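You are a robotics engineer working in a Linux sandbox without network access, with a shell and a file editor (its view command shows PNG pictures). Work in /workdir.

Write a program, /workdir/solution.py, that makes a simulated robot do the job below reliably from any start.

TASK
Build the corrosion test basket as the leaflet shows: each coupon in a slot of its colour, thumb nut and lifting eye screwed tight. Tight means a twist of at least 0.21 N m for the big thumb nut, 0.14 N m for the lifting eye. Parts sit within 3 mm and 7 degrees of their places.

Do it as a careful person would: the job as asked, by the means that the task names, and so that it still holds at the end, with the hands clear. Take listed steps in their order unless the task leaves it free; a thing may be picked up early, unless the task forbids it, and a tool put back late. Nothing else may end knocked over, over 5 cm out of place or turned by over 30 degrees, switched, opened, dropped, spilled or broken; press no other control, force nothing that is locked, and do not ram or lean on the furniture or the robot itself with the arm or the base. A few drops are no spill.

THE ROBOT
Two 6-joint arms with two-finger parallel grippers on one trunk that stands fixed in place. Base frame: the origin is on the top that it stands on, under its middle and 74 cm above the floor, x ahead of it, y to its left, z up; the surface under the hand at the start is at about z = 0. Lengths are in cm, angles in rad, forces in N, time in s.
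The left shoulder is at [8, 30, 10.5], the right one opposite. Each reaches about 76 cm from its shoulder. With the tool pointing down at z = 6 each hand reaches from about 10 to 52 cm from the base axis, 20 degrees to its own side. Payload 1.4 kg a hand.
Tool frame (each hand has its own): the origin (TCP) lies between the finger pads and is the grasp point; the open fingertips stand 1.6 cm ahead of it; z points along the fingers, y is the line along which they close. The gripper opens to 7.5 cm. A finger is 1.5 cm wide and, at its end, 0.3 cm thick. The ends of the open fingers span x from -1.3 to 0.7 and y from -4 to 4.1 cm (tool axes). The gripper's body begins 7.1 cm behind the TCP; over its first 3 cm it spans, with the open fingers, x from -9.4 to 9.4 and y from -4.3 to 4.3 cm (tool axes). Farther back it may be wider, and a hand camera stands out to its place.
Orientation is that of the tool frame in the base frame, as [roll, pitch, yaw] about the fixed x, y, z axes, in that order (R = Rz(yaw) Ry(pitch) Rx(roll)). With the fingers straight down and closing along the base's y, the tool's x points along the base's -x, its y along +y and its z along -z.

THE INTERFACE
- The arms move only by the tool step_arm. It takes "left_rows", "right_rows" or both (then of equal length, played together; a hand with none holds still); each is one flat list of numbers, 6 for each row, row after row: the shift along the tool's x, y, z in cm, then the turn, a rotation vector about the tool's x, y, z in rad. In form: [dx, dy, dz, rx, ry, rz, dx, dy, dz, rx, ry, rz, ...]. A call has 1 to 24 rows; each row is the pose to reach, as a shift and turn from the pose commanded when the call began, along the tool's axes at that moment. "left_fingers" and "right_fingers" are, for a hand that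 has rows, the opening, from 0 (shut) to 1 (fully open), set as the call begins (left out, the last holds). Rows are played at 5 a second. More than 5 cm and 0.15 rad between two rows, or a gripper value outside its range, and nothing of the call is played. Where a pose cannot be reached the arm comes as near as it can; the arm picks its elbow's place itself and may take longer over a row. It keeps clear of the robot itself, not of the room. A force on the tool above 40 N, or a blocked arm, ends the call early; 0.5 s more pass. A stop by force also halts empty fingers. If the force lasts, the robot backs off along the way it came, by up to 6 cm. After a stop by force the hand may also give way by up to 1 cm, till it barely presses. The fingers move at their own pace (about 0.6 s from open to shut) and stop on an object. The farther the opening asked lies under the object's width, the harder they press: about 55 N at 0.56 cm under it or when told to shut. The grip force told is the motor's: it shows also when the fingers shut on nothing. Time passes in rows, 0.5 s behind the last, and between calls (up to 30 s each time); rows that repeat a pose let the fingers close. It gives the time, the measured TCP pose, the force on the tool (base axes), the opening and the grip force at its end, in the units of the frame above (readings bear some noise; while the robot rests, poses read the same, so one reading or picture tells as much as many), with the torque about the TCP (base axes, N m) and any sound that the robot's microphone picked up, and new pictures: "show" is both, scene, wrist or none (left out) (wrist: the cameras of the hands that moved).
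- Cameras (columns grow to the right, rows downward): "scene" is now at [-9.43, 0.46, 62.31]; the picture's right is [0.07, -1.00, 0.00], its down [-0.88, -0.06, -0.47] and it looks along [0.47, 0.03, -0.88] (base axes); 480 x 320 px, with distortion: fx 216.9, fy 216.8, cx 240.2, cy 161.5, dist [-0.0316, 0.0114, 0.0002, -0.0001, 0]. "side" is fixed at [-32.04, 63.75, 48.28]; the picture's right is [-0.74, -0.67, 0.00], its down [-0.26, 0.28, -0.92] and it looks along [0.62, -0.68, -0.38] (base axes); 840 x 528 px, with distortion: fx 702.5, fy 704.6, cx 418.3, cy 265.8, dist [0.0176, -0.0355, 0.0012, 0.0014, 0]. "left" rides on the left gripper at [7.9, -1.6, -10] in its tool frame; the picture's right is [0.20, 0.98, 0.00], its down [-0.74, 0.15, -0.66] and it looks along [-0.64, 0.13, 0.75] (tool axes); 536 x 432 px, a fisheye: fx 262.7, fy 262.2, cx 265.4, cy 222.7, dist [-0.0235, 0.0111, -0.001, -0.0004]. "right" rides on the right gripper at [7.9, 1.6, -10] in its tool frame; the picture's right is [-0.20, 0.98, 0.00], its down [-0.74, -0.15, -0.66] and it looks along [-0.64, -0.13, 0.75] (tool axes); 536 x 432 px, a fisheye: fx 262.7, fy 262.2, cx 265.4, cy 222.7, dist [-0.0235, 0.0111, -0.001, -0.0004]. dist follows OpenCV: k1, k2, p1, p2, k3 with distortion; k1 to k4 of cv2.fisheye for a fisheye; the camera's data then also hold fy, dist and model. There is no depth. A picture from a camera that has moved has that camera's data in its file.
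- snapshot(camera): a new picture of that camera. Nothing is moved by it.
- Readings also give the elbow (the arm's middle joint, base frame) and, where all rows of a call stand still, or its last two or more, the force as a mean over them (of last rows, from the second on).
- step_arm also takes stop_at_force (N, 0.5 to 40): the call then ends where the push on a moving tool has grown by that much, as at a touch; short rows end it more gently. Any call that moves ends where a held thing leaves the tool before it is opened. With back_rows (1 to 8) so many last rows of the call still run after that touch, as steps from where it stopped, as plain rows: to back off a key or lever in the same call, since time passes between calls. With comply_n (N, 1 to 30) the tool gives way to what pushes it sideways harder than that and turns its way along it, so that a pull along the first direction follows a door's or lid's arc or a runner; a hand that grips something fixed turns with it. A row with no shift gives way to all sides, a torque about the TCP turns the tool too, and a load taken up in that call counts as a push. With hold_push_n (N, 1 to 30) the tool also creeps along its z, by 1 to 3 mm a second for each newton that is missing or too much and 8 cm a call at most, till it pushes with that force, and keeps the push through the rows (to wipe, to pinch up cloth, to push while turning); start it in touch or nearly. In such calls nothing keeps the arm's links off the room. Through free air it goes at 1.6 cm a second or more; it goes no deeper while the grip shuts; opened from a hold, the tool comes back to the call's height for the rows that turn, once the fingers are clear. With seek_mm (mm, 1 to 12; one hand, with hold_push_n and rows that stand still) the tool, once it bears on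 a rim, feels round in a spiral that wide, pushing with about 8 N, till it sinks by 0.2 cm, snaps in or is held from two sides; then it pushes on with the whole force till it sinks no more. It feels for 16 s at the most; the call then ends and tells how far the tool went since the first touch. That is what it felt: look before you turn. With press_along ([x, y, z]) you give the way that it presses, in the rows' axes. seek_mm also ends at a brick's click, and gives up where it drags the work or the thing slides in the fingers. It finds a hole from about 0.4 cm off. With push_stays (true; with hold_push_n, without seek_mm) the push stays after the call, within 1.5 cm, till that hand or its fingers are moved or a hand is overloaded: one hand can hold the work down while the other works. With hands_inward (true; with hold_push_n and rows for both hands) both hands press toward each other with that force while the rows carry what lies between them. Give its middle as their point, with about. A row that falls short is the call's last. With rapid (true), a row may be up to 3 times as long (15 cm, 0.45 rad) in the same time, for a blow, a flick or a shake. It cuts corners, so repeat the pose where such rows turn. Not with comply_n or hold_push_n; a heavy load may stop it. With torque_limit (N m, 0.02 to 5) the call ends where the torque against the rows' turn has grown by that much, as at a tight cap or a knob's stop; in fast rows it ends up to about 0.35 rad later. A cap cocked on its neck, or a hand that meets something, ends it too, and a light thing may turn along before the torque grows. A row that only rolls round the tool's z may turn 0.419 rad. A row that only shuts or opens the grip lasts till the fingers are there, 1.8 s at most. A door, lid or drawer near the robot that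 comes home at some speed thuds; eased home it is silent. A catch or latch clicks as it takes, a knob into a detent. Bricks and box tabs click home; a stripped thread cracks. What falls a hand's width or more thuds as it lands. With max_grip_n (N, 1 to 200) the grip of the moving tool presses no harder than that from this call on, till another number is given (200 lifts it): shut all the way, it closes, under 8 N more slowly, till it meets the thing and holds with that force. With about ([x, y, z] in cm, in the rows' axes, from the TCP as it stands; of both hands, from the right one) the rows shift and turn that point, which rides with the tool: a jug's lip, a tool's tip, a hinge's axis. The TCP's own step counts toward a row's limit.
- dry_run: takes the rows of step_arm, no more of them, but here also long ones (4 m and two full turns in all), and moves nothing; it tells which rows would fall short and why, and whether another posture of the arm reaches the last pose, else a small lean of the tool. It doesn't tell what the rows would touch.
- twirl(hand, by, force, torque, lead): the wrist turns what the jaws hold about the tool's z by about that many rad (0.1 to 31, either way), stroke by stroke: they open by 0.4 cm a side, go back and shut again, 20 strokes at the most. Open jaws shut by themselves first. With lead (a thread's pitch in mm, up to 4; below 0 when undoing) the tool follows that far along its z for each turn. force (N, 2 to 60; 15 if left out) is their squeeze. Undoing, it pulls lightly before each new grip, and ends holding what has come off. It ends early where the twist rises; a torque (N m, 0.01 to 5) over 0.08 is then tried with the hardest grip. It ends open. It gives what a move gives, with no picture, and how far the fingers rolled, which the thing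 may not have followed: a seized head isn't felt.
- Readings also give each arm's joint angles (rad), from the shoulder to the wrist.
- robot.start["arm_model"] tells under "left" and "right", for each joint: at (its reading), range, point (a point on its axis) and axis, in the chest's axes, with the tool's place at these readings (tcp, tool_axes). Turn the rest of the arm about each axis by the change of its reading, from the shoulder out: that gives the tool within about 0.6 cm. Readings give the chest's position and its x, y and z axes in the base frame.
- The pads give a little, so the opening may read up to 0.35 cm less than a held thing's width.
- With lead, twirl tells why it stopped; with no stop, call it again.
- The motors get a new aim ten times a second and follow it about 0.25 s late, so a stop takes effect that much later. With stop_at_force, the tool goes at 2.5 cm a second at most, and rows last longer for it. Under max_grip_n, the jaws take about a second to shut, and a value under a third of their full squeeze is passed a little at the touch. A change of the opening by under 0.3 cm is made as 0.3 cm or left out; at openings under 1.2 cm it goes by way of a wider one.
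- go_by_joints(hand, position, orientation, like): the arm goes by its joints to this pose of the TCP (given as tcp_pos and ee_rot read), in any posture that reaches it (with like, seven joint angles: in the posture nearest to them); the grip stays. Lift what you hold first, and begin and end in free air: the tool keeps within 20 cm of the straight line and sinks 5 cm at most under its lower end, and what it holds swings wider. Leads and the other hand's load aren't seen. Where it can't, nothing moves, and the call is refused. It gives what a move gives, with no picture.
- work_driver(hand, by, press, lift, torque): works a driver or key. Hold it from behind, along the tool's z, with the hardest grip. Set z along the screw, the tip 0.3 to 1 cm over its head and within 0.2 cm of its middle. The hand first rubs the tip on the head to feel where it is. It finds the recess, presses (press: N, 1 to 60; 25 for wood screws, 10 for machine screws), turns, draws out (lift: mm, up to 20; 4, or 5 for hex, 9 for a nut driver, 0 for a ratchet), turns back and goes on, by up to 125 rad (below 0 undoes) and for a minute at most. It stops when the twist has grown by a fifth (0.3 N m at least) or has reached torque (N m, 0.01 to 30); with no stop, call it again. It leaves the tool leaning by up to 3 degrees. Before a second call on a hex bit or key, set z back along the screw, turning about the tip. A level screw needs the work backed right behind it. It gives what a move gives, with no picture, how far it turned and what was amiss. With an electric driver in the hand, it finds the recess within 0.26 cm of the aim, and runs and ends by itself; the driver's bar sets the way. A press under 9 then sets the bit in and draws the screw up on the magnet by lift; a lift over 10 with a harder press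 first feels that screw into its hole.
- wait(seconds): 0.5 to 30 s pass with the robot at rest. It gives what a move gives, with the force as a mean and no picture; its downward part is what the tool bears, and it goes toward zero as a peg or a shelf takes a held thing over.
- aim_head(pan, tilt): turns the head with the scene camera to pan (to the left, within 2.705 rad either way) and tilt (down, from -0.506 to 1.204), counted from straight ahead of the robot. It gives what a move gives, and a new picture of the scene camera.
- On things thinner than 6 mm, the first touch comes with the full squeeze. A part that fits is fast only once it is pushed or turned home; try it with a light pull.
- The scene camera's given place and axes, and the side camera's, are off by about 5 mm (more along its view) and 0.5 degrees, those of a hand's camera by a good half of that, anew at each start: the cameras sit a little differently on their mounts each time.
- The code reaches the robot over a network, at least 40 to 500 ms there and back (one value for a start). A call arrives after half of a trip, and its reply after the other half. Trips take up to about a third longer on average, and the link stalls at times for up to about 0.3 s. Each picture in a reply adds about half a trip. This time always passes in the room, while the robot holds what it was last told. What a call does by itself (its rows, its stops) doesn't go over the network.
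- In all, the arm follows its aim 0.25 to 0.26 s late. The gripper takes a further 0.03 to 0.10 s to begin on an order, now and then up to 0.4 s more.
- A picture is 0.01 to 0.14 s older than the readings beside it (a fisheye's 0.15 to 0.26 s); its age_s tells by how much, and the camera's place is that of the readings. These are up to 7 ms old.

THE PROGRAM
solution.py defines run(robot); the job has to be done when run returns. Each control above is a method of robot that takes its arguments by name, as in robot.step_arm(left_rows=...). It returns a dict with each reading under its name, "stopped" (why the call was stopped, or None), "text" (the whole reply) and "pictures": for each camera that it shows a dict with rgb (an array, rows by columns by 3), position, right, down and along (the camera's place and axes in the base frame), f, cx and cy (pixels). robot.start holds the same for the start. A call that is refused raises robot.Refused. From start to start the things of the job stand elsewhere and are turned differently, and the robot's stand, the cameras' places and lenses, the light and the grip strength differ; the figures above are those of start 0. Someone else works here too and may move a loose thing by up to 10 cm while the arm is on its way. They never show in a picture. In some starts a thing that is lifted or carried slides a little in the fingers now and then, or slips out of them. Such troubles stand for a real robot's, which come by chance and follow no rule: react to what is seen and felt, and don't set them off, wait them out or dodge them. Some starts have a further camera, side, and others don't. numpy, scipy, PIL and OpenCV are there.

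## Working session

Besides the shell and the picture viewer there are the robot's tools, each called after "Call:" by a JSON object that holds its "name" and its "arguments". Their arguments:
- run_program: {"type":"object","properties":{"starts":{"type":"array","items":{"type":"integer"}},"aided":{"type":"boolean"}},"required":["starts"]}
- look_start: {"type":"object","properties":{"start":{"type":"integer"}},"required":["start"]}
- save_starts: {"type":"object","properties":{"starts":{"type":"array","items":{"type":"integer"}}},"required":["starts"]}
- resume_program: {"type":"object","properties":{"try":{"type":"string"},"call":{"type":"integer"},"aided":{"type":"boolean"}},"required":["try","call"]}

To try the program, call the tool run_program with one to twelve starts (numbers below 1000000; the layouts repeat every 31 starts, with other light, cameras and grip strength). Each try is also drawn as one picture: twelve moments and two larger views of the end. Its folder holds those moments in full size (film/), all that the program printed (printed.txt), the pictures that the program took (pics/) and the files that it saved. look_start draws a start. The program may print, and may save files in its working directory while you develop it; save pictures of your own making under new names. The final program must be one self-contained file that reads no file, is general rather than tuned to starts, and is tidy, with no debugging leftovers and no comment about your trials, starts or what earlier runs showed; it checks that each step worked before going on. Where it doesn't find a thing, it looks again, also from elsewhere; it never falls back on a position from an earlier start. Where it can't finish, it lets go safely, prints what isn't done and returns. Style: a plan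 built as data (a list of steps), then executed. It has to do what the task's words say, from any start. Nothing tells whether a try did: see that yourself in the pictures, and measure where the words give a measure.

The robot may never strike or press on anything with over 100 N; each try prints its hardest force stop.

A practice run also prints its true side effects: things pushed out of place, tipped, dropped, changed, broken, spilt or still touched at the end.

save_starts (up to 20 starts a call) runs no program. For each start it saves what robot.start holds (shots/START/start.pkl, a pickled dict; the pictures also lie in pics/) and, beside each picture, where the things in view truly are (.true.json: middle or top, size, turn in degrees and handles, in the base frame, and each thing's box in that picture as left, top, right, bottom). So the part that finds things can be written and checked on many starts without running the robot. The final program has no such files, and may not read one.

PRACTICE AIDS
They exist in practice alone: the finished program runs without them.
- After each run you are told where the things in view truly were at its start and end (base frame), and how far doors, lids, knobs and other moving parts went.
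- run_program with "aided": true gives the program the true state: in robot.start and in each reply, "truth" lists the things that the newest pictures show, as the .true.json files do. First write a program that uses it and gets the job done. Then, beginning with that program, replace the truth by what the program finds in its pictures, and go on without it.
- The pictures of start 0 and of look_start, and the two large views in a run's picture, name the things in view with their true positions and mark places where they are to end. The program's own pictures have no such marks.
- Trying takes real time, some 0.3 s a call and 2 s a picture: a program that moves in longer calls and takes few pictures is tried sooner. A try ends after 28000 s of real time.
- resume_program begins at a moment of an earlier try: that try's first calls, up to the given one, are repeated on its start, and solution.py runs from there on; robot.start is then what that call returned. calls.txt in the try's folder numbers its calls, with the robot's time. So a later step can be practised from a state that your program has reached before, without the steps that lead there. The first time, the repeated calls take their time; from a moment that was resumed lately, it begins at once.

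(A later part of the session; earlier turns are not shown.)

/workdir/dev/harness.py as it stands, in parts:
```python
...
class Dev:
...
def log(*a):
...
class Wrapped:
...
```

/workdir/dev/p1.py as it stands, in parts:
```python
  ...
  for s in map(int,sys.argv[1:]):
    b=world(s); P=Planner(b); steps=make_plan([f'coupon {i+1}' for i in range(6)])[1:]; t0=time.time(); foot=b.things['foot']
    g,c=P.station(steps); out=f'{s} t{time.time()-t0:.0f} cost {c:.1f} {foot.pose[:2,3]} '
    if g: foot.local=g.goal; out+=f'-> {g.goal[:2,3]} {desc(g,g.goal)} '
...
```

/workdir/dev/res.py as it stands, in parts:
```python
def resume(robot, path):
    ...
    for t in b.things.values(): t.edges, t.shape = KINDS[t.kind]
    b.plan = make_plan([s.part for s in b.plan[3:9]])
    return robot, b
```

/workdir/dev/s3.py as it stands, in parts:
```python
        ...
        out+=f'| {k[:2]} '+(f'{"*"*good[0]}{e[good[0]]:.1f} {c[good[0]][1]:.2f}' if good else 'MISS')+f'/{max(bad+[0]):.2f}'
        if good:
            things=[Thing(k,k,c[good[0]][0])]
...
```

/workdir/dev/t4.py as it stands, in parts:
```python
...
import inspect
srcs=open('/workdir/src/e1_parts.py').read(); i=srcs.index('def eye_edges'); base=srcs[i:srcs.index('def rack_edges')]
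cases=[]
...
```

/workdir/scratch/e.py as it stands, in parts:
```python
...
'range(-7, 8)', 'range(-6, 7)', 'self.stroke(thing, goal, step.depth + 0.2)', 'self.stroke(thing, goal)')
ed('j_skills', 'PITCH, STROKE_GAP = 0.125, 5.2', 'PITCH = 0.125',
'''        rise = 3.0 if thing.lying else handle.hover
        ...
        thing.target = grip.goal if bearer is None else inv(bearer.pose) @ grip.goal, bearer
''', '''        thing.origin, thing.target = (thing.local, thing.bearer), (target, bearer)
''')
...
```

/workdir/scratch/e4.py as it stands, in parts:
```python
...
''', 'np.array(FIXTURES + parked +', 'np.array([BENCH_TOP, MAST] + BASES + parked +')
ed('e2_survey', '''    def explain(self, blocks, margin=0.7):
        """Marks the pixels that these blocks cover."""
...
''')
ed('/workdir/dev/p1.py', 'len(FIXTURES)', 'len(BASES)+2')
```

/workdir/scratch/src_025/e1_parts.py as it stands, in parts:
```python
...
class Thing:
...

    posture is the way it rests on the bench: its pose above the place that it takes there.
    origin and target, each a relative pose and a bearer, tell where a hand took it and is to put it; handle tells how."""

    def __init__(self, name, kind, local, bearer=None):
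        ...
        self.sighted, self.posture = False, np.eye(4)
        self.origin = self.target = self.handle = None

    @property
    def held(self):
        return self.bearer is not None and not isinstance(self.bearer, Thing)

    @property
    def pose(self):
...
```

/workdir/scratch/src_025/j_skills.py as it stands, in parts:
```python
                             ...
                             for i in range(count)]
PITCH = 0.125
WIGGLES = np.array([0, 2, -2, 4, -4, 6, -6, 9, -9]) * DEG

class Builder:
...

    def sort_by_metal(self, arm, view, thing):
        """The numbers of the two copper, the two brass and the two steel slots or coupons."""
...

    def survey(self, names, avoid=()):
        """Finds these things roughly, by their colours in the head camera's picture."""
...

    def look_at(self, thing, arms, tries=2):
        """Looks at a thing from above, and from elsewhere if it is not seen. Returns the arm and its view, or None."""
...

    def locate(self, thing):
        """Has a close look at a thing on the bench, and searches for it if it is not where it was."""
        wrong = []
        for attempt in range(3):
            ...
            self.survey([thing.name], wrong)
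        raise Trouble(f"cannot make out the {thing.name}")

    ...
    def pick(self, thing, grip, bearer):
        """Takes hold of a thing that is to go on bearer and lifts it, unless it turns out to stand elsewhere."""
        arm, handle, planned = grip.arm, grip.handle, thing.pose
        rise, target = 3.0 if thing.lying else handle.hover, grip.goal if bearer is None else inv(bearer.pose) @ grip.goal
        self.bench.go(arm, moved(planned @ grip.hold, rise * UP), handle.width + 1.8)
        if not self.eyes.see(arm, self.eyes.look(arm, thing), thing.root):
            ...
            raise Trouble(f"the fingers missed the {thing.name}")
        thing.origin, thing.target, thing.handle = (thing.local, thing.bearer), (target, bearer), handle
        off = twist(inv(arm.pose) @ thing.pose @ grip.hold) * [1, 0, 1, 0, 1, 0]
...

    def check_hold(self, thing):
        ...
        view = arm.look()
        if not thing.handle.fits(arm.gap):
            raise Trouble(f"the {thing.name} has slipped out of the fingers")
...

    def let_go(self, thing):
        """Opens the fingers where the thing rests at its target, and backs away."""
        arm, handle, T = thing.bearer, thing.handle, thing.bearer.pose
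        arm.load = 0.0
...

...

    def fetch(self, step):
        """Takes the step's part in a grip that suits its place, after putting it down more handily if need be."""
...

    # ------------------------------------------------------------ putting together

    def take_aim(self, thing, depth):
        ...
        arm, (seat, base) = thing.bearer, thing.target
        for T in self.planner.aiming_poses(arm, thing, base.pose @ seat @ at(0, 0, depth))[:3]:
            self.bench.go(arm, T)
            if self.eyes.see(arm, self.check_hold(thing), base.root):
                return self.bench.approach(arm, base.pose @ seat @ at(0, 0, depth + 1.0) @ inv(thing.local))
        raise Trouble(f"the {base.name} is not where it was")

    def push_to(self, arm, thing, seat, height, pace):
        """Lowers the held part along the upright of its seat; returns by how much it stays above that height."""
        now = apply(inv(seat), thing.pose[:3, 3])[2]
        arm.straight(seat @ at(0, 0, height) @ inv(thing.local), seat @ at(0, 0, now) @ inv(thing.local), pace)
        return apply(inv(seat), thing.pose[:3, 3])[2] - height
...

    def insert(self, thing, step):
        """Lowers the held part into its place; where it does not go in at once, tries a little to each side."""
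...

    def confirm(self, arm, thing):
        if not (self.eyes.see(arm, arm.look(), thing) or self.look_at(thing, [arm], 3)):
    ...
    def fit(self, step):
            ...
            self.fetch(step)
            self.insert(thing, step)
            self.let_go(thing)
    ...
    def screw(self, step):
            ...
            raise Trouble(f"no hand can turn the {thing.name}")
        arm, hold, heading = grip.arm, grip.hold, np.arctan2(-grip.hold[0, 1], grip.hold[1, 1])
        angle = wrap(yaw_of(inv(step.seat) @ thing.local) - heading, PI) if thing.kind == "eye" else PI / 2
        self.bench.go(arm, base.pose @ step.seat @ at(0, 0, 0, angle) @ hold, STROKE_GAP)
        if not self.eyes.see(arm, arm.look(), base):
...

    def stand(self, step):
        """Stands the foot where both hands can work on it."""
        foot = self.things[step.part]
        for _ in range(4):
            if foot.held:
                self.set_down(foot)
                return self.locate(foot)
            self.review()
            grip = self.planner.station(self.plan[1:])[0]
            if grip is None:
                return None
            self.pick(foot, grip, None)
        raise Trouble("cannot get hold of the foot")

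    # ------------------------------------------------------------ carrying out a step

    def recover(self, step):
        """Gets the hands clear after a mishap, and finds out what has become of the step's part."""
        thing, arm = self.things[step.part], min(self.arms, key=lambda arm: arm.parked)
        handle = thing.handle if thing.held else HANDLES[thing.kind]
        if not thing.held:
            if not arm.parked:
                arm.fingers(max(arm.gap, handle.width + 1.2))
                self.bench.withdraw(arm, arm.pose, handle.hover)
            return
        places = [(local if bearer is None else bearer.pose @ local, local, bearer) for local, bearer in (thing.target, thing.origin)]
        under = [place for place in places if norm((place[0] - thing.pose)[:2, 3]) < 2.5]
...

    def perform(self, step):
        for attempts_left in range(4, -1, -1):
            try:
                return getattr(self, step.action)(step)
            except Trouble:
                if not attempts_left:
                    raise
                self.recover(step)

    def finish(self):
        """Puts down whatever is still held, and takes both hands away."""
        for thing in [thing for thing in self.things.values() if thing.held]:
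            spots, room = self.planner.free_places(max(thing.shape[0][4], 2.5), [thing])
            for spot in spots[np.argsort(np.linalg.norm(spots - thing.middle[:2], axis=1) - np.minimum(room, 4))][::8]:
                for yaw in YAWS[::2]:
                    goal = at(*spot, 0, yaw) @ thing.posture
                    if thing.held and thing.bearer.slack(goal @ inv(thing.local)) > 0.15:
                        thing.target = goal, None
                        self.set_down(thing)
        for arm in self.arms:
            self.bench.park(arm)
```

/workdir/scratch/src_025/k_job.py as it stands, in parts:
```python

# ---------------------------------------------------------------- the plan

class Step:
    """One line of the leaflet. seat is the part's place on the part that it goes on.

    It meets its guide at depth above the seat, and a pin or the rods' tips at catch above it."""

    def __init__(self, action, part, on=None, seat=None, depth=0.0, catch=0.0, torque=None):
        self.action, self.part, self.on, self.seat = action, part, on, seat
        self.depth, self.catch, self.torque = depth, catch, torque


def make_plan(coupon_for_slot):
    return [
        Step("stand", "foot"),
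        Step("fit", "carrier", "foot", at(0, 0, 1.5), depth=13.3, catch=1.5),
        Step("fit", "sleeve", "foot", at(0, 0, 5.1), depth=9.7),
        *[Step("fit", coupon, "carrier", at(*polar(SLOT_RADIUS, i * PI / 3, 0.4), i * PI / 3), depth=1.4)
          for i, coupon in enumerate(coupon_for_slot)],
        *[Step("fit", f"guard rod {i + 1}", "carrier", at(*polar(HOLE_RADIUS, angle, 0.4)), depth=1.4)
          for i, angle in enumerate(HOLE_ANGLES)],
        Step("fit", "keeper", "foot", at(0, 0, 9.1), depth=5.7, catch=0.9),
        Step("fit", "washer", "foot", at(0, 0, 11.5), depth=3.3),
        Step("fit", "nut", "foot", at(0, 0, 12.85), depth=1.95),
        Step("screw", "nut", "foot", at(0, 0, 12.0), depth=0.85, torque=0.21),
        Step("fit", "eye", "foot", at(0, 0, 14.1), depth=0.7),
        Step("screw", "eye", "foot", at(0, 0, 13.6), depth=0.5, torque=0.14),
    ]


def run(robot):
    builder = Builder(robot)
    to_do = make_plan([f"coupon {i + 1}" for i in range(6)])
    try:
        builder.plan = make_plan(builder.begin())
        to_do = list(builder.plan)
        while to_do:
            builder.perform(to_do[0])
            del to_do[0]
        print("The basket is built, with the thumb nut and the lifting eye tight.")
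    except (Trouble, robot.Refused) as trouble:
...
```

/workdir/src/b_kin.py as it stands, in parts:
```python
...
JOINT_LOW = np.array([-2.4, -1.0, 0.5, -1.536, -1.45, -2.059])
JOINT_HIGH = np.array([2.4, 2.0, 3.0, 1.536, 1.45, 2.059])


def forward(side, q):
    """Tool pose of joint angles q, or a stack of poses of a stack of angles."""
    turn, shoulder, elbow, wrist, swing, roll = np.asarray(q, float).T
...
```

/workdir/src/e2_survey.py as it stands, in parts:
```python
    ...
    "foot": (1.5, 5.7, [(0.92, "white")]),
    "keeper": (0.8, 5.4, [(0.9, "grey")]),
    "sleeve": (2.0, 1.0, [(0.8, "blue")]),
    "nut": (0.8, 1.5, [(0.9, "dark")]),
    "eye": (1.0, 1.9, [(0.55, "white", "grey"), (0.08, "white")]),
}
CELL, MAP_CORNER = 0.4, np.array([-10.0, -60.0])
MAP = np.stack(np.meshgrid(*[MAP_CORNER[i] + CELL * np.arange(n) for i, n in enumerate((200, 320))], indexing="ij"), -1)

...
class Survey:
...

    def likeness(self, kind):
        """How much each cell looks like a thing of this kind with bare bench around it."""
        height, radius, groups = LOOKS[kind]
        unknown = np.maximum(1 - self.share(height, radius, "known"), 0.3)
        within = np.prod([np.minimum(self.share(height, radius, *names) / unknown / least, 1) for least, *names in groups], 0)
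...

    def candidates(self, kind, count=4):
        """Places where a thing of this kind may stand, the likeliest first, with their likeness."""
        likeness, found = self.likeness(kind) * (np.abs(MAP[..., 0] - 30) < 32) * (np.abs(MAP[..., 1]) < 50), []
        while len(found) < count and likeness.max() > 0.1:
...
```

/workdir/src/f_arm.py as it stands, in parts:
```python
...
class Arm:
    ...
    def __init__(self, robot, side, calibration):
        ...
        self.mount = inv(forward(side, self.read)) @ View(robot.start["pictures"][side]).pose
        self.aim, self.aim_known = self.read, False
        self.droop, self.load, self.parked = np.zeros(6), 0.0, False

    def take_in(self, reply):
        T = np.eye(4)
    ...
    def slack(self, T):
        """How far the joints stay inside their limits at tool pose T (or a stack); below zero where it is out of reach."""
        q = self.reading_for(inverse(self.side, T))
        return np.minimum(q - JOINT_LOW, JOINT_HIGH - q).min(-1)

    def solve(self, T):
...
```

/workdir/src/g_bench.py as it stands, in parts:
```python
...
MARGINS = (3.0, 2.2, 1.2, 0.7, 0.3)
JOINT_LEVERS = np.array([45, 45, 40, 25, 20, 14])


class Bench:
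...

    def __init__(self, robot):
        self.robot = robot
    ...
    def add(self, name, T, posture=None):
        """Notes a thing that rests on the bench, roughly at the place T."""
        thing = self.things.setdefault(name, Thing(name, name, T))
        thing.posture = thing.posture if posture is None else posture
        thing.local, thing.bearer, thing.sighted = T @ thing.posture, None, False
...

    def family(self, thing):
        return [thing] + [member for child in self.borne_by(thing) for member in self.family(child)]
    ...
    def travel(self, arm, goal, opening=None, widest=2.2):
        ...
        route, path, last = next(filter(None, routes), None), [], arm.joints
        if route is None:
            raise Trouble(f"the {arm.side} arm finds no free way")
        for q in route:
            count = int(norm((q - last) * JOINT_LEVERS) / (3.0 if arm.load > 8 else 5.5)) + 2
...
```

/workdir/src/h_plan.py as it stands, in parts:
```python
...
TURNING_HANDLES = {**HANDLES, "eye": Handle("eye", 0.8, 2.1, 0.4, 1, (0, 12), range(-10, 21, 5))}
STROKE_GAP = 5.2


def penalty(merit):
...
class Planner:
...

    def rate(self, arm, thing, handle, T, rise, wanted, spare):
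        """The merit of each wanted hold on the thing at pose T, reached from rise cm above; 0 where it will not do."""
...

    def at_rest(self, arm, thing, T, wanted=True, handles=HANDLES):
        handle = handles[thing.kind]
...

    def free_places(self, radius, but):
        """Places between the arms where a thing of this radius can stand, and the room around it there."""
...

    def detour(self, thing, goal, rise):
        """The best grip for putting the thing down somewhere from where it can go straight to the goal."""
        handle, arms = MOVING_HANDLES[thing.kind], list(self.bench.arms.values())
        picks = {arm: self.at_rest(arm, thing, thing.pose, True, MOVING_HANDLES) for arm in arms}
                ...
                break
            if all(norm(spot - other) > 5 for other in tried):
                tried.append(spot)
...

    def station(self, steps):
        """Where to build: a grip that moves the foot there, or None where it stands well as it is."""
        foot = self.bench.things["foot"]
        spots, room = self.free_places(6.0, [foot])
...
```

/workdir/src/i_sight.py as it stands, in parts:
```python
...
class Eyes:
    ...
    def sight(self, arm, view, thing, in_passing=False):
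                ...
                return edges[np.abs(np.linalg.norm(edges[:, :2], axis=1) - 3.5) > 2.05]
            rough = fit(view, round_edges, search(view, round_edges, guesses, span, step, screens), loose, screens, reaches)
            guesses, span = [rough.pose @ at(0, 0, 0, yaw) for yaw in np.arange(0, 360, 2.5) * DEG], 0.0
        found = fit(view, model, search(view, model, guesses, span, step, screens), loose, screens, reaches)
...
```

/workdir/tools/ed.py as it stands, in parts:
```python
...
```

```bash
cd /workdir; sed -i 's|        if good:$|        if k=="eye": out+=str([(x[0][:2,3].round().tolist(),round(float(x[1]),2)) for x,d in zip(c,e) if d>2.5])\n        if good:|' dev/s3.py; python3 dev/s3.py 15 | sed 's/|.*| ey/ ey/'; python3 tools/tab.py | cut -c1-170
```

```text
014_start40  ey 0.6 0.89/0.49[([44.0, 6.0], 0.49), ([31.0, 49.0], 0.46), ([17.0, -46.0], 0.46)]
014_start41  ey 1.3 0.90/0.52[([9.0, 48.0], 0.52), ([19.0, -35.0], 0.5), ([52.0, 1.0], 0.47)]
014_start47  ey 1.2 0.92/0.72[([37.0, 28.0], 0.72), ([10.0, -49.0], 0.49), ([17.0, 45.0], 0.48)]
014_start55  ey 0.6 0.91/0.51[([18.0, 44.0], 0.51), ([12.0, 48.0], 0.49), ([52.0, -7.0], 0.44)]
014_start57  ey 1.2 0.84/0.51[([11.0, 48.0], 0.51), ([18.0, 45.0], 0.48), ([19.0, -35.0], 0.48)]
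014_start60  ey 0.3 0.86/0.54[([10.0, 49.0], 0.54), ([17.0, 46.0], 0.46), ([53.0, -6.0], 0.44)]
015_start0  ey 1.2 0.91/0.48[([18.0, 46.0], 0.48), ([19.0, -45.0], 0.47), ([38.0, 50.0], 0.44)]
015_start20  ey 0.2 0.87/0.77[([48.0, 22.0], 0.77), ([10.0, 48.0], 0.54), ([18.0, 45.0], 0.46)]
015_start3  ey 0.4 0.89/0.60[([37.0, 43.0], 0.6), ([9.0, -49.0], 0.55), ([9.0, 49.0], 0.55)]
015_start7  ey 0.2 0.91/0.60[([53.0, -15.0], 0.6), ([38.0, 49.0], 0.58), ([8.0, 49.0], 0.54)]
017_start18  ey 0.2 0.89/0.53[([9.0, 48.0], 0.53), ([51.0, -12.0], 0.4), ([46.0, 30.0], 0.39)]
017_start27  ey 0.6 0.91/0.48[([6.0, 46.0], 0.48), ([18.0, 46.0], 0.47), ([51.0, -4.0], 0.44)]
025_start1  ey 0.2 0.77/0.54[([50.0, -12.0], 0.54), ([9.0, 49.0], 0.54), ([49.0, 24.0], 0.38)]
025_start11  ey 0.9 0.88/0.62[([54.0, -21.0], 0.62), ([38.0, 42.0], 0.59), ([9.0, -48.0], 0.57)]
025_start2  ey 0.4 0.89/0.57[([8.0, 48.0], 0.57), ([52.0, -9.0], 0.47), ([52.0, 8.0], 0.45)]
025_start25  ey 1.1 0.91/0.58[([54.0, -10.0], 0.58), ([10.0, 49.0], 0.52), ([18.0, 44.0], 0.51)]
025_start29  ey 0.5 0.87/0.58[([9.0, 48.0], 0.58), ([53.0, -7.0], 0.47), ([17.0, 46.0], 0.44)]
 0 F ( 16.5,  8.7|  83) C ( 27.5, 26.7|  87) K ( 41.9, 24.7|-100) S ( 23.6,-25.2| 103) N ( 39.6,-28.3| 125) E ( 28.5,  1.8|-168) W ( 23.2,-19.5| -89) cbscbs 16 4
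 1 F ( 21.1, 18.2| -76) C ( 41.5, 16.2| -55) K ( 47.9, 35.9| 127) S ( 37.0,-21.5|-148) N ( 38.9,-29.8|-137) E (  9.9, -0.6| 122) W ( 23.8, -9.9|-101) cbscbs 16 4
 2 F ( 43.4,  4.0|  70) C ( 25.3, 33.2|  -2) K ( 38.5, 33.0|-179) S ( 33.1, 12.0|-122) N ( 17.0, 17.6|-173) E ( 26.4, 19.0| -17) W ( 20.7,-16.0| -85) cbscbs 16 4
 3 F ( 25.1, -2.0|  87) C ( 20.8, 18.8|-108) K ( 40.1, 25.0|  38) S ( 48.1,  4.7| -55) N ( 44.6, -5.8| -91) E ( 35.5,-34.6| -84) W ( 20.3,-23.1| -86) cbscbs 16 4
 4 F ( 22.8, -2.5| 101) C ( 10.5, 14.7|-101) K ( 35.5, 18.8|-167) S ( 49.0,-31.1|-115) N ( 17.2,-24.9| -39) E ( 43.1, -6.8| 171) W ( 25.7,-24.7| -93) cbscbs 16 4
 5 F ( 22.0,  9.7| 177) C ( 23.8, 29.4| 120) K ( 43.3, 32.2| -77) S ( 16.9, -7.2|-116) N ( 36.3, 11.4|  60) E ( 18.8,-12.8|  -1) W ( 27.7,-14.4| -90) cbscbs 16 4
 6 F ( 11.6, 11.1|-179) C ( 22.5, 27.3| -85) K ( 39.5, 24.0|  73) S ( 21.5,  0.3|  26) N ( 44.6, 12.0|-178) E ( 44.7,-24.2|  -5) W ( 24.0,-12.5| -93) cbscbs 16 4
 7 F ( 25.0,  2.0| 177) C ( 18.4, 19.9| 110) K ( 39.5, 11.8|   5) S ( 18.9,-10.4| 125) N ( 36.6,  0.9|  57) E ( 29.4, 13.2|-167) W ( 24.6,-16.7| -89) cbscbs 16 4
 8 F ( 25.6, 16.1| -91) C ( 25.1, 32.1|  70) K ( 41.4,  5.4|  77) S ( 27.6,  0.3| -85) N ( 39.1, 28.3| 166) E ( 16.5,  5.4| -70) W ( 13.3,-13.0|-114) cbscbs 16 4
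 9 F ( 33.9,  2.0|  85) C ( 14.5, 13.7|-170) K ( 34.6, 20.6| -94) S ( 44.1,-25.9| -62) N ( 28.6,-29.1|  87) E (  1.4, -9.4|-137) W ( 18.7,-18.7| -90) cbscbs 16 4
10 F ( 28.6, 21.0| -97) C ( 24.8, 38.2| 125) K ( 43.7, 25.1|  -6) S ( 15.1, 15.3|-111) N ( 15.0, 11.7|-177) E ( 50.9,-13.3|  15) W ( 19.1, -2.2|-108) cbscbs 16 4
11 F ( 36.6,  0.0| 110) C ( 18.5,  9.8|  75) K ( 40.7, 25.2|-149) S ( 14.2,-10.5|  99) N ( 21.1, -7.9|   2) E ( 13.5,-21.5|  97) W ( 26.1,-20.0| -93) cbscbs 16 4
12 F ( 22.6, -7.3|-151) C ( 13.2, 12.5|  73) K ( 37.4,  9.8|-154) S ( 32.0,-38.3|  25) N ( 34.6, -4.1|  -4) E (  9.8,-13.7| -70) W ( 24.3,-33.7| -90) cbscbs 16 4
14 F ( 31.0,  3.2| 107) C ( 12.2, 13.8| 121) K ( 36.4, 20.0| -93) S ( 20.0, -0.7| 115) N (  8.8, -2.4|   0) E ( 46.5,-25.9|-171) W ( 24.8,-16.7| -89) cbscbs 16 4
15 F ( 20.0,  8.5|  93) C ( 21.9, 30.3|-107) K ( 37.7, 18.9| -87) S ( 17.9,-11.8| -92) N (  8.3, -2.5|-176) E ( 12.4, 18.5|-100) W ( 24.8,-11.9| -80) cbscbs 16 4
16 F ( 19.4,-10.4|-172) C ( 12.9, 10.4|-171) K ( 36.1,  3.7|-106) S ( 53.7,-33.0|  73) N ( 16.0,-30.1| -97) E ( 37.0,-13.8| -56) W ( 26.0,-35.9| -84) cbscbs 16 4
17 F ( 15.2,  7.3|-159) C ( 37.9, 14.4|  -5) K ( 41.5, 37.5| 171) S ( 20.3, -7.9|  43) N (  6.1,-12.0|-110) E ( 37.4, -0.5|-111) W ( 25.9,-14.7|-107) cbscbs 16 4
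18 F ( 14.4,  4.9|-147) C ( 22.4, 29.1| 115) K ( 38.0, 28.8| 168) S ( 14.1, -6.9| -74) N ( 27.0,  3.5|  55) E ( 36.1, -1.4|-128) W ( 21.0,-17.4| -85) cbscbs 16 4
19 F ( 39.8, 26.1|  13) C ( 13.0, 11.6|-163) K ( 41.4,  4.1|-170) S ( 32.7,-20.3|  22) N ( 26.1, 10.9| -75) E ( 19.0, -1.0|-143) W ( 26.1,-14.0| -89) cbscbs 16 4
20 F ( 36.7, 15.1|  73) C ( 18.2, 31.2|  89) K ( 48.9, 33.5| 131) S ( 28.1,-22.6|-156) N ( 31.5,  3.1| 129) E ( 22.6,  1.7|  57) W ( 16.9,-13.6| -87) cbscbs 16 4
21 F ( 25.5,  1.8| -77) C ( 17.9, 17.8|  82) K ( 39.9, 21.0|   1) S ( 17.6, -8.7| -90) N ( 45.8, -1.0|  35) E ( 38.0, -5.5| -30) W ( 18.6,-21.8|-118) cbscbs 16 4
22 F ( 13.1, 11.7|  86) C ( 35.2, 18.5| -91) K ( 17.7, 33.2|   2) S ( 47.4,-19.1|  16) N ( 28.7,  8.0|  79) E ( 49.2,-23.9|  93) W ( 22.0,-13.0| -90) cbscbs 16 4
23 F ( 21.8, 14.6| -36) C ( 20.0, 32.6|-176) K ( 40.7, 24.1|-165) S ( 34.6, 10.5| -26) N ( 17.7,-20.1|  66) E ( 45.8,-24.9| -81) W ( 21.8, -7.0|-107) cbscbs 16 4
24 F ( 17.5, 10.8| -80) C ( 24.8, 30.1| 121) K ( 40.4, 20.5| -89) S ( 54.4,-14.0| 140) N ( 28.5,  5.6| 169) E ( 44.8, 36.5|  68) W ( 16.9,-17.2| -64) cbscbs 16 4
25 F ( 17.1, 11.0|  84) C ( 21.7, 29.2| 111) K ( 38.8, 30.3|  10) S ( 18.3,-14.5| 155) N ( 30.1, 15.7| -17) E ( 34.8,  5.9| -62) W ( 25.4, -8.2| -96) cbscbs 16 4
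26 F ( 22.5, 20.1| -96) C ( 27.7, 41.0|  17) K ( 39.0, 25.3|-110) S ( 45.1,  9.2| -73) N ( 53.0, -6.1|-137) E ( 22.8,-11.3|  74) W ( 24.3, -3.7| -90) cbscbs 16 4
27 F ( 23.0, 14.0| 170) C ( 22.0, 30.1|-155) K ( 41.4, 31.0| -35) S ( 38.7, 12.2|   2) N ( 39.8,  6.9|  80) E ( 39.8, 18.2|  38) W ( 12.9, -9.8|-101) cbscbs 16 4
28 F ( 27.8,  6.6|-163) C ( 23.6, 29.8| 104) K ( 43.4, 22.7| 172) S ( 47.6,  4.5| -77) N ( 28.3, 18.1| 104) E ( 11.3,  0.2|  44) W ( 24.9,-17.1| -86) cbscbs 16 4
29 F ( 36.6, 10.3|-120) C ( 14.9, 13.4|-128) K ( 34.9, 28.2| 132) S ( 49.2,  3.6| 158) N ( 54.1,-15.4| -30) E (  6.5, -6.7|-168) W ( 24.8,-19.6| -74) cbscbs 16 4
30 F ( 37.6,  9.8| 114) C ( 16.7, 10.8|-127) K ( 39.5, 37.3| 180) S ( 53.2,-12.8|  25) N ( 35.6,-22.1|-179) E ( 41.0, -1.4| -77) W ( 24.3,-13.7| -90) cbscbs 16 4
31 F ( 16.5,  8.7|  83) C ( 27.5, 26.7|  87) K ( 41.9, 24.7|-100) S ( 23.6,-25.2| 103) N ( 39.6,-28.3| 125) E ( 28.5,  1.8|-168) W ( 23.2,-19.5| -89) cbscbs 16 4
32 F ( 21.1, 18.2| -76) C ( 41.5, 16.2| -55) K ( 47.9, 35.9| 127) S ( 37.0,-21.5|-148) N ( 38.9,-29.8|-137) E (  9.9, -0.6| 122) W ( 23.8, -9.9|-101) cbscbs 16 4
33 F ( 43.4,  4.0|  70) C ( 25.3, 33.2|  -2) K ( 38.5, 33.0|-179) S ( 33.1, 12.0|-122) N ( 17.0, 17.6|-173) E ( 26.4, 19.0| -17) W ( 20.7,-16.0| -85) cbscbs 16 4
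34 F ( 25.1, -2.0|  87) C ( 20.8, 18.8|-108) K ( 40.1, 25.0|  38) S ( 48.1,  4.7| -55) N ( 44.6, -5.8| -91) E ( 35.5,-34.6| -84) W ( 20.3,-23.1| -86) cbscbs 16 4
44 F ( 22.7, -3.2|  96) C ( 19.7, 16.9|  48) K ( 43.3, 26.8|  59) S ( 37.7,-13.1| 169) N ( 15.2,-18.0| -34) E ( 38.0,  4.2|-133) W ( 23.6,-24.4|-101) cbscbs 16 4
```

```bash
cd /workdir; cat > scratch/e5.py <<'EOF'
from ed import *
# ---- poses that turned out not to be reachable
ed('f_arm', '''        self.droop, self.load, self.parked = np.zeros(6), 0.0, False
''', '''        self.droop, self.load, self.parked = np.zeros(6), 0.0, False
        self.shunned = []
''', '''        """How far the joints stay inside their limits at tool pose T (or a stack); below zero where it is out of reach."""
        q = self.reading_for(inverse(self.side, T))
        return np.minimum(q - JOINT_LOW, JOINT_HIGH - q).min(-1)
''', '''        """How far the joints stay inside their limits at tool pose T, or a stack of poses.

        It is below zero out of reach, and next to none near a posture that the arm has failed to get to."""
        q = self.reading_for(inverse(self.side, T))
        slack = np.minimum(q - JOINT_LOW, JOINT_HIGH - q).min(-1)
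        for other in self.shunned:
            slack = np.minimum(slack, np.maximum(np.linalg.norm((q - other) * JOINT_LEVERS, axis=-1) / 10 - 0.5, 0.01))
        return slack
''', '''                self.aim, self.aim_known = self.read, False
                raise Trouble''', '''                self.shunned += [] if reply["stopped"] else [commands[-1]]
                self.aim, self.aim_known = self.read, False
                raise Trouble''')
ed('g_bench', 'JOINT_LEVERS = np.array([45, 45, 40, 25, 20, 14])\n', '',
'''        if route is None:
''', '''        if route is None:
            arm.shunned.append(arm.reading_for(arm.solve(goal)))
''',
'''        thing = self.things.setdefault(name, Thing(name, name, T))
''', '''        thing = self.things.setdefault(name, Thing(name, name, T))
''',
'''    def family(self, thing):''', '''    def held(self):
        return next((thing for thing in self.things.values() if thing.held), None)

    def family(self, thing):''')
ed('b_kin', '''1.45, 2.059])


''', '''1.45, 2.059])
JOINT_LEVERS = np.array([45, 45, 40, 25, 20, 14])


''')

# ---- planner
cut('h_plan', '    def rate(self', '    def at_rest', '''    def merits(self, arm, thing, tools, width, spare, rise):
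        """How well each tool pose suits a grip of this width, opened by spare, reached from rise above; 0: not at all."""
        slack = np.minimum(arm.slack(tools), arm.slack(moved(tools, rise * UP)))
        merits, reached = np.zeros(len(tools)), slack > 0.04
        if reached.any():
            balls = np.r_[hand_balls(arm.side, width + spare), finger_balls(width)]
            room = self.bench.room(tools[reached], balls, self.bench.obstacles(arm, self.bench.family(thing)))
            ratio = room / needed_room(balls)
            tips, rest = ratio[:, balls[:, 2] > 0.5].min(1), ratio[:, balls[:, 2] <= 0.5].min(1)
            lean = np.arccos(np.clip(-tools[reached, 2, 2], -1, 1))
            ease = np.minimum(slack[reached] / 0.2, 1) + np.minimum(rest / 2, 1) + 0.6 - 0.5 * lean
            merits[reached] = np.maximum(ease, 0) * np.clip((rest - 0.4) / 0.5, 0, 1) ** 2 * (tips > 0.3)
        return merits

    def rate(self, arm, thing, handle, T, rise, wanted, spare):
        """The merits of the handle's wanted holds on the thing at pose T."""
        merits = np.zeros(wanted.shape)
        merits[wanted] = self.merits(arm, thing, T @ handle.holds[wanted], handle.width, spare, rise)
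        return merits

''')
ed('h_plan', '''    def free_places(self''', '''    def as_held(self, thing, goal, rise):
        """Of the poses that look the same as the goal, the best one for a thing as it is held; None if none will do."""
        goals = np.array([goal @ at(0, 0, 0, yaw) for yaw in YAWS[::thing.handle.symmetry]])
        merits = self.merits(thing.bearer, thing, goals @ inv(thing.local), thing.handle.width, 0.9, rise)
        return goals[merits.argmax()] if merits.any() else None

    def free_places(self''',
'''    def detour(self, thing, goal, rise):
        """The best grip for putting the thing down somewhere from where it can go straight to the goal."""
''', '''    def detour(self, thing, goal, rise, aside=0.0):
        """The best grip for putting the thing down, at least aside from the goal, where it can go straight there."""
''', '''            if all(norm(spot - other) > 5 for other in tried):''', '''            if norm(spot - goal[:2, 3]) > aside and all(norm(spot - other) > 5 for other in tried):''',
'''    def station(self, steps):
        """Where to build: a grip that moves the foot there, or None where it stands well as it is."""
''', '''    def clearing(self, steps):
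        """A part that lies where the foot would stand best, and a grip that moves it aside; None if there is none."""
        things = self.bench.things
        gap = lambda step: norm(things[step.part].middle[:2] - BEST_STATION) - things[step.part].shape[0][4]
        for step in sorted((step for step in steps if step.action == "fit"), key=gap):
            thing = things[step.part]
            if thing.bearer is None and gap(step) < 9:
                grip = self.detour(thing, at(*BEST_STATION) @ step.seat, step.depth + 0.8, 11 + thing.shape[0][4])
                if grip.merit > 1:
                    return thing, grip
        return None

    def station(self, steps):
        """Where to build: a grip that moves the foot there (None where it stands well as it is), and the cost."""
''', '''STROKE_GAP = 5.2
''', '''STROKE_GAP = 5.2
BEST_STATION = np.array([21.0, 1.0])
''')

# ---- survey
ed('e2_survey', '''    "keeper": (0.8''', '''    "keeper": (0.8''', '''1.9, [(0.55, "white", "grey"), (0.08, "white")]),
}
''', '''1.9, [(0.55, "white", "grey"), (0.08, "white")]),
}
BUILT_ON = [(0.95, "white", "grey", "warm", "dark", "blue")]
''', '''    def likeness(self, kind):
        """How much each cell looks like a thing of this kind with bare bench around it."""
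        height, radius, groups = LOOKS[kind]
''', '''    def likeness(self, kind, top):
        """How much each cell looks like a thing of this kind, built on up to top, with bare bench around it."""
        height, radius, groups = (top, 5.4, BUILT_ON) if top else LOOKS[kind]
''', '''    def candidates(self, kind, count=4):
        """Places where a thing of this kind may stand, the likeliest first, with their likeness."""
        likeness, found = self.likeness(kind) *''', '''    def candidates(self, kind, top=None, count=4):
        """Places where a thing of this kind may stand, the likeliest first, with their likeness."""
        likeness, found = self.likeness(kind, top) *''')
ed('i_sight', '''for yaw in np.arange(0, 360, 2.5) * DEG], 0.0
''', '''for yaw in np.arange(-turn, turn, 2.5) * DEG], 0.0
''', '''            rough = fit(view, round_edges''', '''            turn = 55 if len(family) > 1 else 180
            rough = fit(view, round_edges''')

# ---- skills
cut('j_skills', '    def __init__(self, robot):', '    def sort_by_metal', '''    def __init__(self, robot, plan):
        self.bench, self.plan = Bench(robot), plan
        self.eyes, self.planner = Eyes(self.bench), Planner(self.bench)
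        self.things, self.arms = self.bench.things, list(self.bench.arms.values())

    # ------------------------------------------------------------ finding things

    def calibrate(self, step):
        """Finds how the cameras sit on the hands, and takes the arms out of the head's view."""
        for arm in self.arms:
            if not arm.parked:
                if not self.eyes.find_mount(arm, arm.look()):
                    self.eyes.find_mount(arm, arm.look())
                arm.follow(np.linspace(arm.joints, PARKED * [0, 1, 1, 1, 1, 1], 6)[1:])
                self.bench.park(arm)

    def find(self, step):
        """Finds everything, has a close look at it, and numbers the coupons like the slots of their colours."""
        self.survey([name for name in LOOKS if name not in self.things or not self.things[name].sighted])
        small = sorted(("sleeve", "nut", "eye"), key=lambda name: -self.things[name].middle[1])
        left = [name for name in small if self.things[name].middle[1] > 0]
        orders = {}
        for name in ["keeper", "carrier", "foot", *left, "rack", *small[len(left):]]:
            arm, view = self.locate(self.things[name])
            if name in ("carrier", "rack"):
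                orders[name] = self.sort_by_metal(arm, view, self.things[name])
        coupons = [thing for thing in self.things.values() if thing.kind == "coupon"]
        for slot, seat in zip(orders["carrier"], [coupons[i].local for i in orders["rack"]]):
            coupons[slot].local = seat

''')
cut('j_skills', '    def survey(self', '    def look_at', '''    def survey(self, names, doubted=()):
        """Finds these things roughly by their colours, less readily at the doubted places."""
        missing, best = list(names), {name: (0.2, None) for name in names}
        for number, survey in enumerate(self.eyes.outlooks()):
            survey.explain([row for thing in self.things.values() if thing.root.name not in missing for row in thing.blocks()])
            for name in list(missing):
                discs = [part for part in self.bench.family(self.things[name]) if part.kind in ("carrier", "keeper")] \\
                    if name == "foot" and name in self.things else []
                for T, likeness in survey.candidates(name, max([part.middle[2] for part in discs], default=None)):
                    likeness *= 0.5 ** sum(norm(T[:2, 3] - place) < 2.5 for place in doubted)
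                    if likeness > best[name][0]:
                        best[name] = likeness, T @ at(0, 0, 0, yaw_of(self.things[name].pose) if discs else 0)
                if best[name][1] is not None:
                    thing = self.bench.add(name, best[name][1], EYE_LYING if name == "eye" else None)
                    survey.explain([row for member in self.bench.family(thing) for row in member.blocks()])
                if best[name][0] > 0.5:
                    missing.remove(name)
            if number == 0 and len(names) == len(LOOKS):
                self.bench.clutter = survey.clutter()
            if not missing:
                break
        lost = [name for name in names if best[name][1] is None]
        if lost:
            raise Trouble("cannot find the " + ", ".join(lost))

''')
cut('j_skills', '        wrong = []', '        raise Trouble(f"cannot make out', '''        doubted = []
        for attempt in range(5):
            if attempt:
                self.survey([thing.name], doubted[1:])
            seen = self.look_at(thing, self.arms)
            if seen:
                return seen
            doubted.append(thing.middle[:2])
''')
cut('j_skills', '    def fetch(self', '    # ------------------------------------------------------------ putting together', '''    def put_back(self, thing):
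        thing.target = thing.origin
        if thing.target[1] is None:
            self.set_down(thing)
            self.locate(thing)
        else:
            self.insert(thing, RACK_DEPTH)
            self.let_go(thing)

    def fetch(self, step):
        """Takes the step's part in a grip that suits its place, after putting it down more handily if need be."""
        thing, base = self.things[step.part], self.things[step.on]
        for _ in range(7):
            if thing.held and thing.target[1] is base:
                goal = self.planner.as_held(thing, base.pose @ step.seat, step.depth + 0.8)
                if goal is not None:
                    thing.target = inv(base.pose) @ goal, base
                    return
            if thing.held and thing.target[1] is None:
                self.set_down(thing)
                self.locate(thing)
            elif thing.held:
                self.put_back(thing)
            self.review()
            goal = base.pose @ step.seat
            grip = direct = self.planner.direct(thing, goal, step.depth + 0.8)[0]
            if direct.merit < 1.2 and thing.bearer is None:
                grip = max(direct, self.planner.detour(thing, goal, step.depth + 0.8), key=lambda grip: grip.merit)
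            if not grip.merit:
                raise Trouble(f"no grip suits the {thing.name}")
            self.pick(thing, grip, base if grip is direct else None)
        raise Trouble(f"cannot get hold of the {thing.name}")

''')
ed('j_skills', '''            if self.eyes.see(arm, self.check_hold(thing), base.root):
                return self.bench.approach(arm, base.pose @ seat @ at(0, 0, depth + 1.0) @ inv(thing.local))
        raise Trouble(f"the {base.name} is not where it was")
''', '''            if self.eyes.see(arm, self.check_hold(thing), base.root):
                break
        else:
            self.look_at(base.root, [arm]) or self.locate(base.root)
        if norm((base.pose - before)[:3, 3]) > 2.0:
            raise Trouble(f"the {base.name} has been moved")
        self.bench.approach(arm, base.pose @ seat @ at(0, 0, depth + 1.0) @ inv(thing.local))
''', '''        for T in self.planner.aiming_poses(arm, thing, base.pose @ seat @ at(0, 0, depth))[:3]:
''', '''        before = base.pose
        for T in self.planner.aiming_poses(arm, thing, base.pose @ seat @ at(0, 0, depth))[:3]:
''')
cut('j_skills', '    def insert(self', '    def confirm', '''    def insert(self, thing, depth, catch=0.0):
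        """Lowers the held part into its place; where it does not go in at once, tries a little to each side."""
        arm, (seat, base) = thing.bearer, thing.target
        for attempt, peck in enumerate(PECKS):
            if attempt < 2:
                self.take_aim(thing, depth)
            goal = moved(base.pose @ seat, peck)
            if self.enter(arm, thing, goal, depth):
                break
            self.push_to(arm, thing, goal, depth + 0.8, 0.6)
        else:
            raise Trouble(f"the {thing.name} does not go into its place")
        for height in np.arange(depth - 3.5, catch + 0.9, -2.5):
            if self.push_to(arm, thing, goal, height, 0.8) > 1.0:
                raise Trouble(f"the {thing.name} sticks on the rod")
        if catch:
            goal = next((goal @ at(0, 0, 0, yaw) for yaw in WIGGLES
                         if self.enter(arm, thing, goal @ at(0, 0, 0, yaw), catch)), goal)
        if self.push_to(arm, thing, goal, -0.45, 0.5) > 1.1:
            raise Trouble(f"the {thing.name} does not go home")

''')
ed('j_skills', 'self.insert(thing, step)', 'self.insert(thing, step.depth, step.catch)', 'PITCH = 0.125\n', 'PITCH, RACK_DEPTH = 0.125, 1.4\n')
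cut('j_skills', '    def stand(self', '    # ------------------------------------------------------------ carrying out', '''    def stand(self, step):
        """Stands the foot where the hands can work on it, after making room for it if need be."""
        foot, rest = self.things[step.part], self.plan[self.plan.index(step) + 1:]
        for attempt in range(8):
            thing = self.bench.held()
            if thing:
                self.set_down(thing)
                self.locate(thing)
            if thing is foot:
                return
            self.review()
            grip, cost = self.planner.station(rest)
            thing, grip = cost > 20 and attempt < 4 and self.planner.clearing(rest) or (foot, grip)
            if grip is None:
                return
            self.pick(thing, grip, None)
        raise Trouble("cannot get hold of the foot")

''')
ed('j_skills', '''        thing, arm = self.things[step.part], min(self.arms, key=lambda arm: arm.parked)
        handle = thing.handle if thing.held else HANDLES[thing.kind]
        if not thing.held:
            if not arm.parked:
                arm.fingers(max(arm.gap, handle.width + 1.2))
                self.bench.withdraw(arm, arm.pose, handle.hover)
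            return
''', '''        thing, arm = self.bench.held(), min(self.arms, key=lambda arm: arm.parked)
        if not thing:
            if arm.handle and not arm.parked:
                arm.fingers(max(arm.gap, arm.handle.width + 1.2))
                self.bench.withdraw(arm, arm.pose, arm.handle.hover)
            return
        handle = thing.handle
''', '''        arm, handle, planned = grip.arm, grip.handle, thing.pose
''', '''        arm, handle, planned = grip.arm, grip.handle, thing.pose
        arm.handle = handle
''', '''        arm, hold, heading = grip.arm, grip.hold, np.arctan2(-grip.hold[0, 1], grip.hold[1, 1])
''', '''        arm, hold, heading = grip.arm, grip.hold, np.arctan2(-grip.hold[0, 1], grip.hold[1, 1])
        arm.handle = grip.handle
''')
cut('j_skills', '    def perform(self', None, '''    def perform(self, step):
        """Carries out a step, and tries again after a mishap."""
        for attempt in range(ATTEMPTS):
            try:
                if attempt:
                    self.recover(step)
                return getattr(self, step.action)(step)
            except Trouble:
                if attempt == ATTEMPTS - 1:
                    raise

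    def finish(self, step):
        """Puts back whatever is still held, and takes both hands away."""
        if self.bench.held():
            self.put_back(self.bench.held())
        for arm in self.arms:
            self.bench.park(arm)


''')
ed('j_skills', 'PITCH, RACK_DEPTH = 0.125, 1.4\n', 'PITCH, RACK_DEPTH = 0.125, 1.4\nATTEMPTS = 6\n')
ed('j_skills', 'thing.origin, thing.target, thing.handle = (thing.local, thing.bearer), (target, bearer), handle', 'thing.origin, thing.target = (thing.local, thing.bearer), (target, bearer)',
   'if not thing.handle.fits(arm.gap)', 'if not arm.handle.fits(arm.gap)', 'arm, handle, T = thing.bearer, thing.handle, thing.bearer.pose', 'arm, handle, T = thing.bearer, thing.bearer.handle, thing.bearer.pose',
   'handle = thing.handle\n', 'handle = arm.handle\n')
ed('h_plan', 'YAWS[::thing.handle.symmetry]', 'YAWS[::thing.bearer.handle.symmetry]', 'thing.handle.width, 0.9', 'thing.bearer.handle.width, 0.9')
ed('e1_parts', 'self.origin = self.target = self.handle = None', 'self.origin = self.target = None', 'is to put it; handle tells how."""', 'is to put it."""')
ed('f_arm', '        self.shunned = []\n', '        self.handle, self.shunned = None, []\n')
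open('/workdir/src/k_job.py','w').write('''# ---------------------------------------------------------------- the plan

class Step:
    """One thing to do. seat is the part's place on the part that it goes on.

    It meets its guide at depth above the seat, and a pin or the rods' tips at catch above it."""

    def __init__(self, action, part, on=None, seat=None, depth=0.0, catch=0.0, torque=None):
        self.action, self.part, self.on, self.seat = action, part, on, seat
        self.depth, self.catch, self.torque = depth, catch, torque


PLAN = [
    Step("calibrate", "cameras"),
    Step("find", "parts"),
    Step("stand", "foot"),
    Step("fit", "carrier", "foot", at(0, 0, 1.5), depth=13.3, catch=1.5),
    Step("fit", "sleeve", "foot", at(0, 0, 5.1), depth=9.7),
    *[Step("fit", f"coupon {i + 1}", "carrier", at(*polar(SLOT_RADIUS, i * PI / 3, 0.4), i * PI / 3), depth=1.4)
      for i in range(6)],
    *[Step("fit", f"guard rod {i + 1}", "carrier", at(*polar(HOLE_RADIUS, angle, 0.4)), depth=1.4)
      for i, angle in enumerate(HOLE_ANGLES)],
    Step("fit", "keeper", "foot", at(0, 0, 9.1), depth=5.7, catch=0.9),
    Step("fit", "washer", "foot", at(0, 0, 11.5), depth=3.3),
    Step("fit", "nut", "foot", at(0, 0, 12.85), depth=1.95),
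    Step("screw", "nut", "foot", at(0, 0, 12.0), depth=0.85, torque=0.21),
    Step("fit", "eye", "foot", at(0, 0, 14.1), depth=0.7),
    Step("screw", "eye", "foot", at(0, 0, 13.6), depth=0.5, torque=0.14),
]
CLEAR_HANDS = Step("finish", "hands")


def run(robot):
    builder, to_do = Builder(robot, PLAN), list(PLAN)
    try:
        while to_do:
            builder.perform(to_do[0])
            del to_do[0]
        print("The basket is built, with the thumb nut and the lifting eye tight.")
    except Trouble as trouble:
        print(f"Stopped: {trouble}. Not done: " + ", ".join(f"{step.action} {step.part}" for step in to_do) + ".")
    try:
        builder.perform(CLEAR_HANDS)
    except Trouble as trouble:
        print(f"The hands are not clear: {trouble}.")
''')
open('/workdir/dev/r1.py','a').write('')
s=open('/workdir/dev/r1.py').read(); s=s[:s.index('def run(robot)')]+'''def go_on(robot, b, first):
    try:
        for step in PLAN[first:]:
            save_state(b, f'{PLAN.index(step)} {step.action} {step.part}')
            b.perform(step)
        b.perform(CLEAR_HANDS); save_state(b, 'end')
        e = evaluate(robot); log('EVAL', e); print(e)
    except Exception as e: log(traceback.format_exc()); print('FAIL', step.action, step.part, repr(e))
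    print('t', Dev.t, 'calls', Dev.calls)
def run(robot):
    robot = Wrapped(robot); go_on(robot, Builder(robot, PLAN), 0)
'''
open('/workdir/dev/r1.py','w').write(s)
ed('/workdir/dev/res.py', '    b.plan = make_plan([s.part for s in b.plan[3:9]])\n', '    b.plan = PLAN\n')
ed('/workdir/dev/p1.py', "make_plan([f'coupon {i+1}' for i in range(6)])[1:]", 'PLAN[3:]',
   "g,c=P.station(steps); out=f'{s} t", "g,c=P.station(steps); pre=''\n    while c>20 and len(pre)<60 and (cl:=P.clearing(steps)): cl[0].local=cl[1].goal; pre+=f'clear {cl[0].name} to {cl[1].goal[:2,3]} '; g,c=P.station(steps)\n    out=pre+f'{s} t")
EOF
PYTHONPATH=tools python3 scratch/e5.py && python3 dev/p1.py 11
```

```text
clear carrier to [21. 18.] 11 t20 cost 1.6 [36.6  0. ] -> [18.   1.5] l2.4(20)  ca:r2.4(-25) sl:r2.3(-30) co:r2.6(5) co:r2.6(5) co:r2.6(5) co:r2.3(35) co:r2.3(35) co:r2.4(-5) gu:r2.6(0) gu:r2.3(30) gu:r2.5(10) ke:l2.4(20) wa:r2.4(20) nu:l2.3(-20) scr:l2.2(0) ey:r1.9(90) scr:l2.0(5)
```

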